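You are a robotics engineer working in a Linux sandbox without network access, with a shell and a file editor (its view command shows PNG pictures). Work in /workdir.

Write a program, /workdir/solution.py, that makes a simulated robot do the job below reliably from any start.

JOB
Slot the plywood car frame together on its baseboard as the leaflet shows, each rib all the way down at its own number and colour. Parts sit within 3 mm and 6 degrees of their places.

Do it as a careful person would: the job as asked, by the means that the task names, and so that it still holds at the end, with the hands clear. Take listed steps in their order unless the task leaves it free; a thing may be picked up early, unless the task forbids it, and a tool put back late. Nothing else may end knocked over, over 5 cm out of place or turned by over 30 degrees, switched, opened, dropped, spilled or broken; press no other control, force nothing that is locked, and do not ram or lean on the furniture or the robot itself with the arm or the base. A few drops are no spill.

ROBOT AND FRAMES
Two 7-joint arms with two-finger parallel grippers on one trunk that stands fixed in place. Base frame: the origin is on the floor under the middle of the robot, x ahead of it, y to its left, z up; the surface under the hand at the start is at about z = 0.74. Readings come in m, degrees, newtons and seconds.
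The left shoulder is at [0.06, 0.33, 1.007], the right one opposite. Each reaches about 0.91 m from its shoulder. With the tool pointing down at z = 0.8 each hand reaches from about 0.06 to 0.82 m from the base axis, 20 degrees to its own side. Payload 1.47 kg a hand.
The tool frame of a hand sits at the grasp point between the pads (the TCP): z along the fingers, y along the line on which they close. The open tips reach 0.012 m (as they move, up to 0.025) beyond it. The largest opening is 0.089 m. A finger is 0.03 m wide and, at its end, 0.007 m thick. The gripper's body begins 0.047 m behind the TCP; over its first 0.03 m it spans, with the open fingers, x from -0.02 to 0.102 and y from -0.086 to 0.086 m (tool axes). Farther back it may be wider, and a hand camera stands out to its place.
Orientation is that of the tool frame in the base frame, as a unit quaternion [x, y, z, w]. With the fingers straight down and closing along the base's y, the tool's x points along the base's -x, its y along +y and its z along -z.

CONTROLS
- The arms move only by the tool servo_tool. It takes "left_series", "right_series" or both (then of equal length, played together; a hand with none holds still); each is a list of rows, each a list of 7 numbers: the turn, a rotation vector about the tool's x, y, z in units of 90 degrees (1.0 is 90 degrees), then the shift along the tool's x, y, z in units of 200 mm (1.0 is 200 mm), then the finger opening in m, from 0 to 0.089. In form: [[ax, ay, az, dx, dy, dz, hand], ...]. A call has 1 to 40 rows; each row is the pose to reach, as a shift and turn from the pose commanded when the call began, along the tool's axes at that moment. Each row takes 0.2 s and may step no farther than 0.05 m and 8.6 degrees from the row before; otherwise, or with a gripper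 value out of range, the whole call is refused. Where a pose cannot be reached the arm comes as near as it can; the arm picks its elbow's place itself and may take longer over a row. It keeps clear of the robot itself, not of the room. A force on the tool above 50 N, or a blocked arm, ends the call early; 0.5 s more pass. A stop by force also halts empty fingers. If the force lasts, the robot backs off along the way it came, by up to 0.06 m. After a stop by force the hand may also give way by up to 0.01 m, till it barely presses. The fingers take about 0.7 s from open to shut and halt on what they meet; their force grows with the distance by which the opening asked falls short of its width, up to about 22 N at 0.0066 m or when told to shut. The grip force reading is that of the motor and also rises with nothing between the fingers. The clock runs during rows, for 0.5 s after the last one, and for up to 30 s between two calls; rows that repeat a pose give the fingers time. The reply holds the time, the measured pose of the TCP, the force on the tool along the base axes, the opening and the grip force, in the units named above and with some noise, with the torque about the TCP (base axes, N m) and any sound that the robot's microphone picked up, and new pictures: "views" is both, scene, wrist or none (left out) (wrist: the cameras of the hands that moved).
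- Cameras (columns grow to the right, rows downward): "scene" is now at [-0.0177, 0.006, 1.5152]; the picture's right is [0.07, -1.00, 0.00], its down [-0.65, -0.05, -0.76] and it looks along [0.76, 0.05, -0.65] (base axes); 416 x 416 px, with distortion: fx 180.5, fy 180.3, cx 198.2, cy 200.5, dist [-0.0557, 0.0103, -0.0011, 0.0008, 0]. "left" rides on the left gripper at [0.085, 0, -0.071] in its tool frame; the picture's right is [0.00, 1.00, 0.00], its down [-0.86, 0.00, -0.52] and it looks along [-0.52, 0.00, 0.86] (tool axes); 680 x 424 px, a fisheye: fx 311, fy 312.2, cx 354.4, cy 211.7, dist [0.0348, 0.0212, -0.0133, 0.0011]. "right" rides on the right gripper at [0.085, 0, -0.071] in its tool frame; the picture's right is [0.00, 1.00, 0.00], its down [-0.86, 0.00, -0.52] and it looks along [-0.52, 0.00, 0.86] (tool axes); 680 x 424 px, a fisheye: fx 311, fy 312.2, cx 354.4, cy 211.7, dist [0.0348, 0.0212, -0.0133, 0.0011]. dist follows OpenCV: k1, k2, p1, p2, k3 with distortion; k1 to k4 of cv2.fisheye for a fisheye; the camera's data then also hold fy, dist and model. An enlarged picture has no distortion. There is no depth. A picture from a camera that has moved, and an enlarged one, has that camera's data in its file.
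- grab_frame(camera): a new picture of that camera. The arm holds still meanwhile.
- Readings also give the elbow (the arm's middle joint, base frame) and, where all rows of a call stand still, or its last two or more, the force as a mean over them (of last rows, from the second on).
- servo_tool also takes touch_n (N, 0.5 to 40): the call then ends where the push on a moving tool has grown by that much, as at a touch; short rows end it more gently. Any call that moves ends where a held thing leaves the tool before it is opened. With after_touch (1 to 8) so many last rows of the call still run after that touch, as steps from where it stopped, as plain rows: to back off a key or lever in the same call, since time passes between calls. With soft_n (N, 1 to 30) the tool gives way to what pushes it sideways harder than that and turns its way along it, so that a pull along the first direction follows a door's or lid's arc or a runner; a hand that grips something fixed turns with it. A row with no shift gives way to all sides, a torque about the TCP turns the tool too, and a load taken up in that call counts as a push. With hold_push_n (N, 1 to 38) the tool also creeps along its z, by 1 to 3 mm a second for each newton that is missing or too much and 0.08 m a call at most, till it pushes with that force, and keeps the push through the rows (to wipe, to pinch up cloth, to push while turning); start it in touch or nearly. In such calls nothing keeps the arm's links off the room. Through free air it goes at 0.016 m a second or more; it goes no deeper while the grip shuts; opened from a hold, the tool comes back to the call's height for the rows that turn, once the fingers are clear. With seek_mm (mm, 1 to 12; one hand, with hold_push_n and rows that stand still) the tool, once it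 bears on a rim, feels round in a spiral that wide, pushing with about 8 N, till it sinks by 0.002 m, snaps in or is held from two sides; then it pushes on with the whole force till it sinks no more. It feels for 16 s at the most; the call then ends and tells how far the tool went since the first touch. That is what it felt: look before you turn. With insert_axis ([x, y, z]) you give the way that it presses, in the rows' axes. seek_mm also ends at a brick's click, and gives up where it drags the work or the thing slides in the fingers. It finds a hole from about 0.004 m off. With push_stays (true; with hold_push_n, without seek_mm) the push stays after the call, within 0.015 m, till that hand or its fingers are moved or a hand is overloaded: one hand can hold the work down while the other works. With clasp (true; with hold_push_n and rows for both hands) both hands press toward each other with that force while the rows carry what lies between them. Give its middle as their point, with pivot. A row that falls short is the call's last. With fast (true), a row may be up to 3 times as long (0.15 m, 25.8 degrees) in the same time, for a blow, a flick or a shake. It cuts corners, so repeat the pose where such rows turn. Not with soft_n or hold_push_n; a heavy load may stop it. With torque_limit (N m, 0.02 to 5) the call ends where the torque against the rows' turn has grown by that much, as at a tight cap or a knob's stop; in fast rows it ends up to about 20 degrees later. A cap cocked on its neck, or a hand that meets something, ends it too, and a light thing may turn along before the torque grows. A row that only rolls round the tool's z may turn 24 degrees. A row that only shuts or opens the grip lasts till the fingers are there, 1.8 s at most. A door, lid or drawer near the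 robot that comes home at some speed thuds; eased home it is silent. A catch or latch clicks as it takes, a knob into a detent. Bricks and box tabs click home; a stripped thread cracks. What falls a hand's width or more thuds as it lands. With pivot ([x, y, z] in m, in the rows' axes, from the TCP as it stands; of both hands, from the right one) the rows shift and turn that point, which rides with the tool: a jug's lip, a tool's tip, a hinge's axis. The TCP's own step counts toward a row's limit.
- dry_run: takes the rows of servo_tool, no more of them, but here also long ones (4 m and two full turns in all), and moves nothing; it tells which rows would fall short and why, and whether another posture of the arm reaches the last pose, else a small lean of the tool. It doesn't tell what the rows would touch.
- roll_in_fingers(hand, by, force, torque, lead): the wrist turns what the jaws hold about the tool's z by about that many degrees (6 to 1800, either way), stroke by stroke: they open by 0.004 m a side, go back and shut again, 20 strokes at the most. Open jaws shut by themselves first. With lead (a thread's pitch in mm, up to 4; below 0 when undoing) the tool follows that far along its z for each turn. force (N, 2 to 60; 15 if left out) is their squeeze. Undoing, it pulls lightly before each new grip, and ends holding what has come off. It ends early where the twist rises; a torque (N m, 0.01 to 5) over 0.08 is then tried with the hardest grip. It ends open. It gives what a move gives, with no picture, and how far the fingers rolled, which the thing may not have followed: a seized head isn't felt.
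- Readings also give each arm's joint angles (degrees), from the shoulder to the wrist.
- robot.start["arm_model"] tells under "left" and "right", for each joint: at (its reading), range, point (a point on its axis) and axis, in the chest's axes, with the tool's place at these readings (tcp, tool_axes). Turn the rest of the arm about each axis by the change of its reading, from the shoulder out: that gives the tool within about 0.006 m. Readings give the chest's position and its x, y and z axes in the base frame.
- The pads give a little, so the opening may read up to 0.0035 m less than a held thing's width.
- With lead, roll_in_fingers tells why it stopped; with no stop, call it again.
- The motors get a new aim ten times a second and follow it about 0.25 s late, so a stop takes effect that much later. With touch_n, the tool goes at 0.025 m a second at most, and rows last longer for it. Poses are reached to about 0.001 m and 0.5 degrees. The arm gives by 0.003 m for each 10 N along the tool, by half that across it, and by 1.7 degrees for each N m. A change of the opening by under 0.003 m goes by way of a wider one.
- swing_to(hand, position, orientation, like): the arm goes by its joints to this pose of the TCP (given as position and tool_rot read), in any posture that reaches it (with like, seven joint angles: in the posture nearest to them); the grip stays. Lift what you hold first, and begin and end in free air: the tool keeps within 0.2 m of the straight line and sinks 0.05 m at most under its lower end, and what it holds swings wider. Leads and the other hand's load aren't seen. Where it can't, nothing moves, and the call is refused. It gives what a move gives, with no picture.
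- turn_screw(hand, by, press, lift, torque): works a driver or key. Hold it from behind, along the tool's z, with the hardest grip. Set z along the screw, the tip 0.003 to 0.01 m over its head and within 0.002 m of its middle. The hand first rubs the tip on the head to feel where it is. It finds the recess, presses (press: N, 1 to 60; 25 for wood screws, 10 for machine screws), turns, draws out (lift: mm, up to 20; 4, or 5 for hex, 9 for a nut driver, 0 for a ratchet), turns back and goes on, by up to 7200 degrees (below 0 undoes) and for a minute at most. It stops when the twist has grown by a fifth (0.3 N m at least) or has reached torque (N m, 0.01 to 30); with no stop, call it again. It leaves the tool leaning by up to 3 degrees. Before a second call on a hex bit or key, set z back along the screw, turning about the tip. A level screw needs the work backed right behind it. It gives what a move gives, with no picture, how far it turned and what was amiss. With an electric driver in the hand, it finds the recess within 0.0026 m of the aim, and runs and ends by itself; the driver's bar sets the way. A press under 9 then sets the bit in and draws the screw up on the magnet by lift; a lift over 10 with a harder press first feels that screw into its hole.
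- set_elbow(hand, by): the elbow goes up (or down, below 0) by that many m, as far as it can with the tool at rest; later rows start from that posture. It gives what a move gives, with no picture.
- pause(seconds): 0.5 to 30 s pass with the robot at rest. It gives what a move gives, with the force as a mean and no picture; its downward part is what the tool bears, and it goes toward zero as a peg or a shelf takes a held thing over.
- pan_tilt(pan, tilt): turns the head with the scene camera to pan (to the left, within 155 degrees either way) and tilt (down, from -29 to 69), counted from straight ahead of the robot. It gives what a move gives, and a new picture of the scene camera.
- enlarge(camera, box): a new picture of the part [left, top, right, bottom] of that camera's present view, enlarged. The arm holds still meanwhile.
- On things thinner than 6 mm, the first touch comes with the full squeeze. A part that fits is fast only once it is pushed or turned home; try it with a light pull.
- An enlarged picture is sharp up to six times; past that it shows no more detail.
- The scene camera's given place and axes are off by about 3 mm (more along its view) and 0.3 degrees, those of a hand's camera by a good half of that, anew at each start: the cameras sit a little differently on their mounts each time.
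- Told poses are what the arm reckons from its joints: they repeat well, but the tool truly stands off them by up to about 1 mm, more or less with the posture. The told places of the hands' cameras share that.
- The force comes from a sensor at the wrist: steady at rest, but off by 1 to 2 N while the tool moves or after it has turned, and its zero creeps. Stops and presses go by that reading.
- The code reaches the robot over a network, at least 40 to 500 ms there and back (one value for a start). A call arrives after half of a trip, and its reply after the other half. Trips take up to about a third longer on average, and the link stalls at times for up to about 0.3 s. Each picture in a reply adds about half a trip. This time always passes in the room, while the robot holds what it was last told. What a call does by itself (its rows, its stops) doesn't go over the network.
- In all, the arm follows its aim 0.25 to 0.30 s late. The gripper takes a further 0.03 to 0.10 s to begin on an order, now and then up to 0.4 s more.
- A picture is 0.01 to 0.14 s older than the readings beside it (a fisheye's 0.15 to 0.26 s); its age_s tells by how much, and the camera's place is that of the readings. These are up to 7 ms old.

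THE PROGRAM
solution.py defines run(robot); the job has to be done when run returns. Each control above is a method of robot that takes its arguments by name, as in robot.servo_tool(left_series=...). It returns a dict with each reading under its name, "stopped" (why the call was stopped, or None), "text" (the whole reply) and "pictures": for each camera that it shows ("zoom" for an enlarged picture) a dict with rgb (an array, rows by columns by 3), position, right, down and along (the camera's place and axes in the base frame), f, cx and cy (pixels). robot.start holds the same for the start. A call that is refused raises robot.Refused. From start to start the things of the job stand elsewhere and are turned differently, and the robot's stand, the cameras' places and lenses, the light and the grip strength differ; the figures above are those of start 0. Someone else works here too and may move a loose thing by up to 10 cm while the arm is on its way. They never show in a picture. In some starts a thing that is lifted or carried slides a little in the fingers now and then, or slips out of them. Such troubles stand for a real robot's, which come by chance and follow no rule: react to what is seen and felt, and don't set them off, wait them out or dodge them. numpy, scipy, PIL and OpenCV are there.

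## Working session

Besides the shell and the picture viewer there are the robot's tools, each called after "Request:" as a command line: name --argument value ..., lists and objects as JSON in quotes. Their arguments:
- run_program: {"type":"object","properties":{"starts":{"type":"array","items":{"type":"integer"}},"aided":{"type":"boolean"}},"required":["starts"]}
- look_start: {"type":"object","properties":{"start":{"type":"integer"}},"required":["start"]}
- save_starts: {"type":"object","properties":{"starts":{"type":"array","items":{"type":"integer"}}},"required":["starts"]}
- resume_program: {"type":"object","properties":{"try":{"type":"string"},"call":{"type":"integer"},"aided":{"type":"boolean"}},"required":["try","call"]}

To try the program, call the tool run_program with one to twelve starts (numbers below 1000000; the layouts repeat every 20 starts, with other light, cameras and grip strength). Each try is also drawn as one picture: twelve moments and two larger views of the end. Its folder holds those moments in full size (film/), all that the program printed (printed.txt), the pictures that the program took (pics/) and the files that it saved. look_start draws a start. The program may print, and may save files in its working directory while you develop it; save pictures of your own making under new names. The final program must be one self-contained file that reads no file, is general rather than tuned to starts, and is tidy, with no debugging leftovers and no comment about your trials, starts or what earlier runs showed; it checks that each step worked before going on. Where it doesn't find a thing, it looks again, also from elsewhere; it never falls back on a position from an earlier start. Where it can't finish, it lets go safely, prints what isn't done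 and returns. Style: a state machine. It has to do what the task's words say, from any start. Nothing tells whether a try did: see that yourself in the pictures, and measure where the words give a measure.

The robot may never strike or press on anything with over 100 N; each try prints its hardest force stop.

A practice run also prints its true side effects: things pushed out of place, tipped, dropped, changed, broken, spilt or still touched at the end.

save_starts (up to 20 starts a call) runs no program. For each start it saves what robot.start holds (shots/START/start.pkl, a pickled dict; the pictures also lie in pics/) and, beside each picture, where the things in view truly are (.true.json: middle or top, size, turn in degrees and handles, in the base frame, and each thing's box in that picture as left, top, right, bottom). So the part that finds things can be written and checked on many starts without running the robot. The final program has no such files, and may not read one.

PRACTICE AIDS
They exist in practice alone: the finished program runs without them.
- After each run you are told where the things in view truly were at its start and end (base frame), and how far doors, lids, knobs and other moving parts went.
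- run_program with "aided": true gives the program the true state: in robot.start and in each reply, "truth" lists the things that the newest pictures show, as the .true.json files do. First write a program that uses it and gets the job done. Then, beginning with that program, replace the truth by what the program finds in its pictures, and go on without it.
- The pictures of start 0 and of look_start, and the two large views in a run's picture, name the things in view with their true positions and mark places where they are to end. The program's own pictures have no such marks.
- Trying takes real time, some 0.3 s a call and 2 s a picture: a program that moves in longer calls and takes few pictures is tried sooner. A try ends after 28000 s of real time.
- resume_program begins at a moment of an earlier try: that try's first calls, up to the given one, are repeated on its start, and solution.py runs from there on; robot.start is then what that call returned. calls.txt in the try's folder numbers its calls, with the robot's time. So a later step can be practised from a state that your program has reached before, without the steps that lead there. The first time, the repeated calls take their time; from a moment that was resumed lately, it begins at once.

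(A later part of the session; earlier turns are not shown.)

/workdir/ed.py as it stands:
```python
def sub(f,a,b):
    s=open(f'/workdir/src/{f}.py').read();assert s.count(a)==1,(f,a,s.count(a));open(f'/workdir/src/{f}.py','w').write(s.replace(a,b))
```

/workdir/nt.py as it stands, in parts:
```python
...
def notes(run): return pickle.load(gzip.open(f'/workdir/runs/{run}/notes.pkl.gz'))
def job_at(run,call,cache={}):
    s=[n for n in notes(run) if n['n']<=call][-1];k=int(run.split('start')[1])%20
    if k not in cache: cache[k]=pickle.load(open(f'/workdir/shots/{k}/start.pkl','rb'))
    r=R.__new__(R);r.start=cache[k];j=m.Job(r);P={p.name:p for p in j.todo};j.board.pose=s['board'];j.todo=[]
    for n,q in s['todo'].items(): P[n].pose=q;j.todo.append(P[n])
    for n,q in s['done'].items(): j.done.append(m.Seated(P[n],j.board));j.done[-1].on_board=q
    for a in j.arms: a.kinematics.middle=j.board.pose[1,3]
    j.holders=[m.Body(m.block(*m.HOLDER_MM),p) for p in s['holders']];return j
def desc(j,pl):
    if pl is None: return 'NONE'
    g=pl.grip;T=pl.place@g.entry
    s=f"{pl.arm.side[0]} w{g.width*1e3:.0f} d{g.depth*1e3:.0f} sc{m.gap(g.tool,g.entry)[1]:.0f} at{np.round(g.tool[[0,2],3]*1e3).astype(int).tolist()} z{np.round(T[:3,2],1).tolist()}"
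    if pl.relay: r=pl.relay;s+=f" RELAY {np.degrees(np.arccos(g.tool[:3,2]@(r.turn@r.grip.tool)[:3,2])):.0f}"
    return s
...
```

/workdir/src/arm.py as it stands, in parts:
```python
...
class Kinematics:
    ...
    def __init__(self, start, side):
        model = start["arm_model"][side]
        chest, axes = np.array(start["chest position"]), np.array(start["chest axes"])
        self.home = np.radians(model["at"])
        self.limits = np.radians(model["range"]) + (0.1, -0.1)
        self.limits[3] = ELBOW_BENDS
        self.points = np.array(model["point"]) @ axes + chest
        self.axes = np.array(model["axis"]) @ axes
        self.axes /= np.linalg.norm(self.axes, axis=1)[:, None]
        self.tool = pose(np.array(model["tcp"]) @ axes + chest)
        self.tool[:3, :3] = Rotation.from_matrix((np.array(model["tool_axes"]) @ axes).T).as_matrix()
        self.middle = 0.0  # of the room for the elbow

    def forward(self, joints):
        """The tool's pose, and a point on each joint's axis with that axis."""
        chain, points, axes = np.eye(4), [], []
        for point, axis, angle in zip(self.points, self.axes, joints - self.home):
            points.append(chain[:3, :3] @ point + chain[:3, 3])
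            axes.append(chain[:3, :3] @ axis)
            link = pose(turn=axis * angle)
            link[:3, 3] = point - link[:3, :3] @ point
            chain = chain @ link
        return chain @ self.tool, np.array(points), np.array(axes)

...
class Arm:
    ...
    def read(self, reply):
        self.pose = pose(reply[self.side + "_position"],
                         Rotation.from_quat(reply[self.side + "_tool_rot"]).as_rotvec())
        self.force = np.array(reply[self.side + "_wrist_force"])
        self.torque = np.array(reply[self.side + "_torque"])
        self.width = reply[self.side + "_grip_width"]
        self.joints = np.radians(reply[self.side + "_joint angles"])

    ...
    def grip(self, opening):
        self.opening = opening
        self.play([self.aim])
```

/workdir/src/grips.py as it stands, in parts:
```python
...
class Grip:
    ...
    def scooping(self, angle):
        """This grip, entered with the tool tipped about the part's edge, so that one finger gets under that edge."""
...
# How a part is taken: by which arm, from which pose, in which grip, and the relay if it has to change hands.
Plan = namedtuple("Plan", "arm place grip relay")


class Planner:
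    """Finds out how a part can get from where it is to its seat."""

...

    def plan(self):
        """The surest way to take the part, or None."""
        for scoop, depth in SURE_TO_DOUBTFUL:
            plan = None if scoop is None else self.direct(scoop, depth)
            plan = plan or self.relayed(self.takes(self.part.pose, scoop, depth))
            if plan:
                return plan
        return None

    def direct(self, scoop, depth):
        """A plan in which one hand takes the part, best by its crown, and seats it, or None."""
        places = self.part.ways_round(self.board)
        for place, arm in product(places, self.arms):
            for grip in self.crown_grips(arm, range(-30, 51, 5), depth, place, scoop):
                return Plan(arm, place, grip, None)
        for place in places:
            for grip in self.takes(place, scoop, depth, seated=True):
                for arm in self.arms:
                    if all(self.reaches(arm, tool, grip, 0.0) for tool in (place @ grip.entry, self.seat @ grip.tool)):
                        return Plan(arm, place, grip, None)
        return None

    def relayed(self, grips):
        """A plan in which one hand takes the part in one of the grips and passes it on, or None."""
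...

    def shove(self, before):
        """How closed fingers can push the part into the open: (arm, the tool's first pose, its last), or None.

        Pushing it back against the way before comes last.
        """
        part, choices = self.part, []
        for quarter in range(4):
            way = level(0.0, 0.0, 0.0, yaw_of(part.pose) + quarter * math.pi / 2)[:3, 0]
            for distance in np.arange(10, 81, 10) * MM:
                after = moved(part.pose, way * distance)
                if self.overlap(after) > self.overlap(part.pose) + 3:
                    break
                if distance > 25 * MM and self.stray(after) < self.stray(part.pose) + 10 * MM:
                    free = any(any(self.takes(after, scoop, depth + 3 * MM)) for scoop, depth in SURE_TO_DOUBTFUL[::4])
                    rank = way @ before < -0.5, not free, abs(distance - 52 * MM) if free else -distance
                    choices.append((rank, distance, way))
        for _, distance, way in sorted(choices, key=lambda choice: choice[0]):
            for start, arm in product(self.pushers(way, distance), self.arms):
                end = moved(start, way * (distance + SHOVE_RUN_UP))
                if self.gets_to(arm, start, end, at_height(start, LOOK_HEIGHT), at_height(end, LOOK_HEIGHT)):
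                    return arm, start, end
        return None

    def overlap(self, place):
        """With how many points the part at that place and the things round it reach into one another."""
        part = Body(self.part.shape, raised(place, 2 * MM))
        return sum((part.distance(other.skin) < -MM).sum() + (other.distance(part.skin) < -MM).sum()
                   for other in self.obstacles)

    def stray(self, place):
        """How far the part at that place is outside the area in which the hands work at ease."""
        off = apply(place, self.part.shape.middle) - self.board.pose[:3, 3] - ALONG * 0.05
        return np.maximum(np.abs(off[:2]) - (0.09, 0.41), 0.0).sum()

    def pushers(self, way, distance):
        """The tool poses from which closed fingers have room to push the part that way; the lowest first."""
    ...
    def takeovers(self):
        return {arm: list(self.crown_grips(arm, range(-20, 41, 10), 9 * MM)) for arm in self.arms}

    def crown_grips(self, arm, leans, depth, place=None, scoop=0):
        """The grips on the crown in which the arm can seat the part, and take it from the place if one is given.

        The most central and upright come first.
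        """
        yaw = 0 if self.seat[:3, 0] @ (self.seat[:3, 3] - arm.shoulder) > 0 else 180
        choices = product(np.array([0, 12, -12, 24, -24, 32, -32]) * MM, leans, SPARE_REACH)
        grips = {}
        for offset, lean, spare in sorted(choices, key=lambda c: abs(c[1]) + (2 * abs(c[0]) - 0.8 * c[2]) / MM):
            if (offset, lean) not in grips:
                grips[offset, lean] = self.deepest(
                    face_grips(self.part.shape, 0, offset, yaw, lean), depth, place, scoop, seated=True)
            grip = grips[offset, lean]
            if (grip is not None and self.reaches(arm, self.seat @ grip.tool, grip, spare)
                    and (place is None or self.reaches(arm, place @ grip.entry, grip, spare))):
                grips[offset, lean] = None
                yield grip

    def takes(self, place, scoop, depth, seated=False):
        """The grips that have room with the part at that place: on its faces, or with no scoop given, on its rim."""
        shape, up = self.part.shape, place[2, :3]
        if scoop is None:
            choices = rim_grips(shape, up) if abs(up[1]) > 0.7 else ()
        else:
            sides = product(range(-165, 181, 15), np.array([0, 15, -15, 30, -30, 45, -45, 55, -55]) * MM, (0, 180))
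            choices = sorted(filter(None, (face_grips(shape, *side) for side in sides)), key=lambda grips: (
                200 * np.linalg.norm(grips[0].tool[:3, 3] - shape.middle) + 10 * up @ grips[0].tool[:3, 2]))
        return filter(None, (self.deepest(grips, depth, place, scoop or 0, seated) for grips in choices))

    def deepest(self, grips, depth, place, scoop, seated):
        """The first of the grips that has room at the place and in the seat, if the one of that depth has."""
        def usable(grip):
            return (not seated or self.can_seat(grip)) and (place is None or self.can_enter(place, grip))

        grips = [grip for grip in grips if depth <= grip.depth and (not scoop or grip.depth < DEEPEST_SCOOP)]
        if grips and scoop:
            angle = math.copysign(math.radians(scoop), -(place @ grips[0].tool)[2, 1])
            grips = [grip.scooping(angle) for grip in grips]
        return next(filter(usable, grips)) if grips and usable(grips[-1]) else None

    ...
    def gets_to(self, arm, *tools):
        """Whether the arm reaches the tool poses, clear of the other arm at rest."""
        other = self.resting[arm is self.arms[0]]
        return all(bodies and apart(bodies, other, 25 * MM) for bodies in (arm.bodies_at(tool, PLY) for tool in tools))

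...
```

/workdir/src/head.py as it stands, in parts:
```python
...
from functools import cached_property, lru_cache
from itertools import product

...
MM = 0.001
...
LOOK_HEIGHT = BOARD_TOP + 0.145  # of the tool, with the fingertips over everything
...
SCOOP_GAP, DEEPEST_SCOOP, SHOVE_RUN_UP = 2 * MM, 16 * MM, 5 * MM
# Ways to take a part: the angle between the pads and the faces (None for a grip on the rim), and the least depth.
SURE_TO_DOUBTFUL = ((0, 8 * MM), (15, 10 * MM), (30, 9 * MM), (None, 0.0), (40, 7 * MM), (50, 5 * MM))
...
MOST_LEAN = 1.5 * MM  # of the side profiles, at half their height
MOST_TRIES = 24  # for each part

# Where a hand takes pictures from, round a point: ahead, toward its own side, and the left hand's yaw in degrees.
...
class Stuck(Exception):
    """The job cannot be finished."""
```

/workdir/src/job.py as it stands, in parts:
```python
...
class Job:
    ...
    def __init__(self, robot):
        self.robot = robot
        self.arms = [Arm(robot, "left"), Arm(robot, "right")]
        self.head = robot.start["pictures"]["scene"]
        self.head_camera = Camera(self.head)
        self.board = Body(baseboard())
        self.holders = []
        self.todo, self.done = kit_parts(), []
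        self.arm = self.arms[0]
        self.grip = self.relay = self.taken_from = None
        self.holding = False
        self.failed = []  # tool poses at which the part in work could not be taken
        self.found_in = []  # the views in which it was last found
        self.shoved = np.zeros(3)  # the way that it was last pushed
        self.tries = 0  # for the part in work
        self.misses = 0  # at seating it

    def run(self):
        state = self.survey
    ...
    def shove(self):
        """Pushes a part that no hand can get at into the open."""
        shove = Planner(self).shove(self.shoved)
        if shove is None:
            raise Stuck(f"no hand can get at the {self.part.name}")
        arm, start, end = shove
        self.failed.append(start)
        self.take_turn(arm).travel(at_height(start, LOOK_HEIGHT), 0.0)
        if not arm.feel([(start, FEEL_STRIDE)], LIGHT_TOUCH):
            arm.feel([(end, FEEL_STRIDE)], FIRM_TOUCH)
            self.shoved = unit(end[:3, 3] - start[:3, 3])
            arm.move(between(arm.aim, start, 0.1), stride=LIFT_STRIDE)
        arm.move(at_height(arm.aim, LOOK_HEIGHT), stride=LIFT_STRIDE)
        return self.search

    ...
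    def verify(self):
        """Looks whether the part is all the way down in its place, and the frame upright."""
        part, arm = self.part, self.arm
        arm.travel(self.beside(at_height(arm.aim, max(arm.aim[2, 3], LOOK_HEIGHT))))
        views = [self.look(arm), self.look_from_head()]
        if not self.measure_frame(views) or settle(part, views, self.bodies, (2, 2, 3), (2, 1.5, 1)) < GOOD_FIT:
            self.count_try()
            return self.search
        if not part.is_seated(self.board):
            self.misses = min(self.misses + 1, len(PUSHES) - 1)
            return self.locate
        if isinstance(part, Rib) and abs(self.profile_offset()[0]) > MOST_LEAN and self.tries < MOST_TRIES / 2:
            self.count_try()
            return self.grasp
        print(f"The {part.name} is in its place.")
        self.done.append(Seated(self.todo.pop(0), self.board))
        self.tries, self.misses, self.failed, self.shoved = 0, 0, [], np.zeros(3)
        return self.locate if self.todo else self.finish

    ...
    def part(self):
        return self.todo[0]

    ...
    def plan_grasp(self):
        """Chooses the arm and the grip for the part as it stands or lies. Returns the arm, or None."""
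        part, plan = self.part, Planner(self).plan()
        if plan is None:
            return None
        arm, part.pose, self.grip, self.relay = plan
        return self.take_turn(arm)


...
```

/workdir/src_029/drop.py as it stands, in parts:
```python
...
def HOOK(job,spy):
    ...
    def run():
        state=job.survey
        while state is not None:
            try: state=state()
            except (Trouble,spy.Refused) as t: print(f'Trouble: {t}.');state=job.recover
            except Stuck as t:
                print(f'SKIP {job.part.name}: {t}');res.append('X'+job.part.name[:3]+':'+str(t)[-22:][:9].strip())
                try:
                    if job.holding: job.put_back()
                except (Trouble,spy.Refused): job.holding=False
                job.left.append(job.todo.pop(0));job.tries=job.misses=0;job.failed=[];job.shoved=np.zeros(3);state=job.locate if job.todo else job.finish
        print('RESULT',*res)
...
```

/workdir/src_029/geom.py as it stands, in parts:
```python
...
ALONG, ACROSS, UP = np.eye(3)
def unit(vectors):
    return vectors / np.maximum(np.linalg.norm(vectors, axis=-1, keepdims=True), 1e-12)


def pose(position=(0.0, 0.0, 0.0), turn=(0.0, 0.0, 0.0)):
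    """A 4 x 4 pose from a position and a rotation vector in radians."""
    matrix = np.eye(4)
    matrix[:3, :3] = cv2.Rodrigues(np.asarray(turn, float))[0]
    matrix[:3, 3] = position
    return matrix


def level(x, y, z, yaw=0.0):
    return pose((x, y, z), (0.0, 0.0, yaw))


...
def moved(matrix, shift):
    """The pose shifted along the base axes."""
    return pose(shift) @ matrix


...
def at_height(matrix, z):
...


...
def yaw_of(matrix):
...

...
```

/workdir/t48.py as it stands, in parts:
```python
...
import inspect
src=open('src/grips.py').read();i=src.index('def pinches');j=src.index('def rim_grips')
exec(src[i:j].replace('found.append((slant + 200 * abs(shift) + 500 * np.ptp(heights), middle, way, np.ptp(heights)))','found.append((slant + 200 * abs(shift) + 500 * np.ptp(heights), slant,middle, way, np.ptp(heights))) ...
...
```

```bash
cd /workdir && cat > e8.py <<'E'
from ed import sub
s=open('src/head.py').read();i=s.index('# Ways to take a part');j=s.index('ELBOW_BENDS')
s=s[:i]+s[j:]
s=s.replace('''MOST_TRIES = 24  # for each part
''','''MOST_TRIES, MOST_SHOVES = 24, 3  # for each part; after so many shoves a doubtful grip is tried

# Ways to take a part, the best first: the degrees between pads and faces (None for a grip on the rim),
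# the least depth of the grip, and the pads' steepest slope in degrees.
Approach = namedtuple("Approach", "scoop depth slope", defaults=(90,))
SURE = (Approach(0, 8 * MM), Approach(15, 10 * MM), Approach(30, 11 * MM), Approach(None, 0.0),
        Approach(40, 7 * MM, 47))
DOUBTFUL = (Approach(30, 7 * MM), Approach(40, 7 * MM), Approach(50, 5 * MM))
''').replace('from itertools import product','from itertools import chain, product')
open('src/head.py','w').write(s)
s=open('src/arm.py').read()
s=s.replace('chain, points, axes = np.eye(4)','links, points, axes = np.eye(4)').replace('chain[','links[').replace('chain = chain @ link','links = links @ link').replace('return chain @','return links @')
open('src/arm.py','w').write(s)
sub('grips','''    def plan(self):
        """The surest way to take the part, or None."""
        for scoop, depth in SURE_TO_DOUBTFUL:
            plan = None if scoop is None else self.direct(scoop, depth)
            plan = plan or self.relayed(self.takes(self.part.pose, scoop, depth))
''','''    def plan(self, approaches):
        """A plan with the first of the approaches that allows one, or None."""
        for approach in approaches:
            plan = None if approach.scoop is None else self.direct(approach)
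            plan = plan or self.relayed(self.takes(self.part.pose, approach))
''')
sub('grips','def direct(self, scoop, depth):','def direct(self, approach):')
sub('grips','range(-30, 51, 5), depth, place, scoop)','range(-30, 51, 5), approach, place)')
sub('grips','self.takes(place, scoop, depth, seated=True)','self.takes(place, approach, seated=True)')
s=open('src/grips.py').read();i=s.index('    def shove(self');j=s.index('    def overlap(')
s=s[:i]+'''    def shove(self, before):
        """How closed fingers can push the part into the open: (arm, the tool's first pose, its last), or None.

        Pushing it back against the way before comes last.
        """
        ways = [level(0.0, 0.0, 0.0, yaw_of(self.part.pose) + quarter * math.pi / 2)[:3, 0] for quarter in range(4)]
        for back in (False, True):
            slides = [slide for way in ways if (way @ before < -0.5) == back for slide in self.slides(way)]
            freeing = (slide for slide in sorted(slides, key=lambda slide: abs(slide.distance - 52 * MM))
                       if self.is_free(slide.place))
            for way, distance, _ in chain(freeing, sorted(slides, key=lambda slide: -slide.distance)):
                for start, arm in product(self.pushers(way, distance), self.arms):
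                    end = moved(start, way * (distance + SHOVE_RUN_UP))
                    if self.gets_to(arm, start, end, at_height(start, LOOK_HEIGHT), at_height(end, LOOK_HEIGHT)):
                        return arm, start, end
        return None

    def slides(self, way):
        """The places to which the part has room to slide that way. One that lies on a slope rides up it."""
        place = self.part.pose
        normal = place[:3, 1]
        rise = max(-way @ normal / normal[2], 0.0) if abs(normal[2]) > 0.8 else 0.0
        for distance in np.arange(10, 81, 10) * MM:
            after = moved(place, (way + UP * rise) * distance)
            if self.overlap(after) > self.overlap(place) + 3:
                return
            if distance > 25 * MM and self.stray(after) < self.stray(place) + 10 * MM:
                yield Slide(way, distance, after)

    def is_free(self, place):
        """Whether the part at that place could be taken in a sure grip, with depth to spare."""
        return any(any(self.takes(place, approach._replace(depth=approach.depth + 2 * MM))) for approach in SURE)

'''+s[j:]
open('src/grips.py','w').write(s)
sub('grips','''Plan = namedtuple("Plan", "arm place grip relay")
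''','''Plan = namedtuple("Plan", "arm place grip relay")

# Which way a part is pushed, how far, and its pose after that.
Slide = namedtuple("Slide", "way distance place")
''')
sub('grips','range(-20, 41, 10), 9 * MM))','range(-20, 41, 10), Approach(0, 9 * MM)))')
sub('grips','def crown_grips(self, arm, leans, depth, place=None, scoop=0):','def crown_grips(self, arm, leans, approach, place=None):')
sub('grips','yaw, lean), depth, place, scoop, seated=True)','yaw, lean), approach, place, seated=True)')
sub('grips','def takes(self, place, scoop, depth, seated=False):','def takes(self, place, approach, seated=False):')
sub('grips','''with the part at that place: on its faces, or with no scoop given, on its rim."""''','''with the part at that place, on its faces or on its rim."""''')
sub('grips','        if scoop is None:\n','        if approach.scoop is None:\n')
sub('grips','self.deepest(grips, depth, place, scoop or 0, seated)','self.deepest(grips, approach, place, seated)')
sub('grips','''    def deepest(self, grips, depth, place, scoop, seated):
        """The first of the grips that has room at the place and in the seat, if the one of that depth has."""''','''    def deepest(self, grips, approach, place, seated):
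        """The first of the grips that has room at the place and in the seat, if the shallowest has."""''')
sub('grips','''        grips = [grip for grip in grips if depth <= grip.depth and (not scoop or grip.depth < DEEPEST_SCOOP)]
        if grips and scoop:
            angle = math.copysign(math.radians(scoop), -(place @ grips[0].tool)[2, 1])
            grips = [grip.scooping(angle) for grip in grips]
''','''        grips = [grip for grip in grips if approach.depth <= grip.depth]
        if grips and approach.scoop:
            angle = math.copysign(math.radians(approach.scoop), -(place @ grips[0].tool)[2, 1])
            grips = [grip.scooping(angle) for grip in grips if grip.depth < DEEPEST_SCOOP]
            if math.degrees(math.acos(abs((place @ grips[0].entry)[2, 1]))) > approach.slope:
                return None
''')
sub('job','''        self.shoved = np.zeros(3)  # the way that it was last pushed
''','''        self.shoved = [np.zeros(3)]  # the ways that it was pushed
''')
sub('job','''        shove = Planner(self).shove(self.shoved)
        if shove is None:
            raise Stuck(f"no hand can get at the {self.part.name}")
''','''        shove = Planner(self).shove(self.shoved)
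        if shove is None and self.shoves >= MOST_SHOVES:
            raise Stuck(f"no hand can get at the {self.part.name}")
        if shove is None:
            self.shoves = MOST_SHOVES
            return self.locate
        self.shoves += 1
''')
sub('job','''        self.shoved = [np.zeros(3)]  # the ways that it was pushed
''','''        self.shoved = np.zeros(3)  # the way that it was last pushed
''')
sub('job','''        self.misses = 0  # at seating it
''','''        self.misses = 0  # at seating it
        self.shoves = 0
''')
sub('job','self.tries, self.misses, self.failed, self.shoved = 0, 0, [], np.zeros(3)','self.tries, self.misses, self.shoves, self.failed, self.shoved = 0, 0, 0, [], np.zeros(3)')
sub('job','Planner(self).plan()','Planner(self).plan(SURE + DOUBTFUL if self.shoves >= MOST_SHOVES else SURE)')
sub('drop','job.tries=job.misses=0','job.tries=job.misses=job.shoves=0')
E
python e8.py && python mk.py && cat > t51.py <<'E'
from nt import *
import time
for a in sys.argv[1:]:
    run,call=a.split(':');N=notes(run);n=[n for n in N if n['n0']>=int(call) and n['state']=='search'][0];j=job_at(run,n['n']);t=time.time();pl=m.Planner(j).plan(m.SURE);s=desc(j,pl)
    if pl is None:
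        sh=m.Planner(j).shove(np.zeros(3))
        if sh: d=sh[2][:3,3]-sh[1][:3,3];P=m.Planner(j);s=f"shove {sh[0].side[0]} {(d*1e3).round()} z{sh[1][2,3]:.3f} free{[P.is_free(x.place) for x in P.slides(m.unit(d)) if abs(x.distance+.005-np.linalg.norm(d))<1e-4]}"
        else: s='no shove; '+desc(j,m.Planner(j).plan(m.DOUBTFUL))
    print(a,j.part.name[:6],'t',round(np.degrees(np.arccos(j.part.pose[2,2]))),s,round(time.time()-t),'s',flush=True)
E
(python t51.py 029_start93:218 029_start93:245 028_start67:108 028_start46:460 028_start64:542 028_start43:286 028_start43:133 028_start49:898 028_start65:548 > /tmp/a.txt 2>&1 & python t51.py 028_start71:539 028_start41:660 026_start18:615 026_start12:78 028_start42:238 028_start42:434 028_start64:109 028_start64:376 028_start49:454 028_start64:647 > /tmp/b.txt 2>&1; wait); cat /tmp/a.txt /tmp/b.txt
```

```text
2003 lines
029_start93:218 green  t 106 l w6 d8 sc40 at[78, -7] z[0.7, 0.0, -0.7] RELAY 115 10 s
029_start93:245 green  t 99 shove l [-85.   8.   0.] z0.765 free[False] 32 s
028_start67:108 second t 104 no shove; r w6 d10 sc40 at[0, -14] z[0.6, -0.0, -0.8] RELAY 180 142 s
028_start46:460 purple t 109 r w75 d4 sc0 at[28, 38] z[0.0, 0.3, -0.9] RELAY 90 8 s
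028_start64:542 green  t 92 no shove; NONE 25 s
028_start43:286 yellow t 83 no shove; NONE 21 s
028_start43:133 red ri t 89 l w6 d10 sc40 at[-73, 33] z[0.5, -0.5, -0.7] 9 s
028_start49:898 purple t 91 r w6 d8 sc40 at[-82, 50] z[0.7, -0.4, -0.6] 8 s
028_start65:548 black  t 63 shove l [-55.   0.   0.] z0.777 free[True] 17 s
028_start71:539 purple t 90 r w75 d4 sc0 at[-28, 38] z[-0.0, -0.0, -1.0] RELAY 90 10 s
028_start41:660 black  t 91 l w64 d4 sc0 at[-32, 32] z[0.0, 0.0, -1.0] RELAY 90 11 s
026_start18:615 purple t 102 shove r [-55.  -2.   0.] z0.765 free[True] 15 s
026_start12:78 second t 105 no shove; l w6 d10 sc30 at[-173, -15] z[0.3, -0.8, -0.6] RELAY 130 184 s
028_start42:238 orange t 65 shove r [55.  6.  0.] z0.792 free[True] 14 s
028_start42:434 yellow t 62 shove r [55.  0.  0.] z0.776 free[True] 20 s
028_start64:109 red ri t 64 shove l [55.  1.  0.] z0.778 free[True] 12 s
028_start64:376 yellow t 65 l w6 d16 sc15 at[55, 68] z[-0.0, -0.8, -0.6] 3 s
028_start49:454 green  t 63 shove l [-55.   0.   0.] z0.780 free[True] 14 s
028_start64:647 blue r t 84 l w6 d12 sc40 at[47, -15] z[0.6, -0.5, -0.6] RELAY 155 10 s
```

```bash
cd /workdir && ls && ls src && wc -l src/*.py | grep -v res && cat mk.py
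```

```text
devio.py
devlib.py
devlib2.py
ds.py
dv.py
e1.py
e2.py
e3.py
e4.py
e5.py
e6.py
e7.py
e8.py
ed.py
gt020.pkl
kin.py
lean.py
lg.py
mk.py
mk_aided.py
mkres.py
mkres2.py
mock0.py
mock1.py
mock2.py
mock3.py
nt.py
pics
reach.py
rect.py
rp.py
rs.py
runs
scenes0.pkl
scenes1.pkl
sheet.py
shots
sm.py
solution.py
sp.py
src
src_018
src_020
src_023
src_026
src_029
start0
sv.py
t0.py
t1.py
t10.py
t11.py
t12.py
t13.py
t14.py
t15.py
t16.py
t17.py
t18.py
t19.py
t2.py
t20.py
t21.py
t22.py
t23.py
t24.py
t25.py
t26.py
t27.py
t28.py
t29.py
t3.py
t30.py
t31.py
t32.py
t33.py
t34.py
t35.py
t36.py
t37.py
t38.py
t39.py
t4.py
t40.py
t41.py
t42.py
t43.py
t44.py
t45.py
t46.py
t47.py
t48.py
t49.py
t5.py
t50.py
t51.py
t52.py
t6.py
t7.py
t8.py
t9.py
tab.py
v
aided0.py
aided1.py
arm.py
drop.py
exp.py
find.py
fit.py
geom.py
grips.py
head.py
head0.py
job.py
kit.py
parts.py
res.py
res020.py
shape.py
spy.py
view.py
    93 src/aided0.py
   125 src/aided1.py
   198 src/arm.py
    35 src/drop.py
    25 src/exp.py
   162 src/find.py
   116 src/fit.py
    84 src/geom.py
   296 src/grips.py
    74 src/head.py
     8 src/head0.py
   557 src/job.py
    53 src/kit.py
    74 src/parts.py
   195 src/shape.py
    70 src/spy.py
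   102 src/view.py
  2337 total
import sys
names=['head','geom','arm','kit','shape','view','fit','find','parts','grips','job']
s='\n\n'.join(open(f'src/{n}.py').read() for n in names)
if 'final' in sys.argv: s=s.replace("    fit.outlines = outlines\n","")
else:
    for n in ['spy']+sys.argv[1:]: s+='\n\n'+open(f'src/{n}.py').read()
open('solution.py','w').write(s)
compile(s,'solution.py','exec');print(s.count('\n'),'lines')
```

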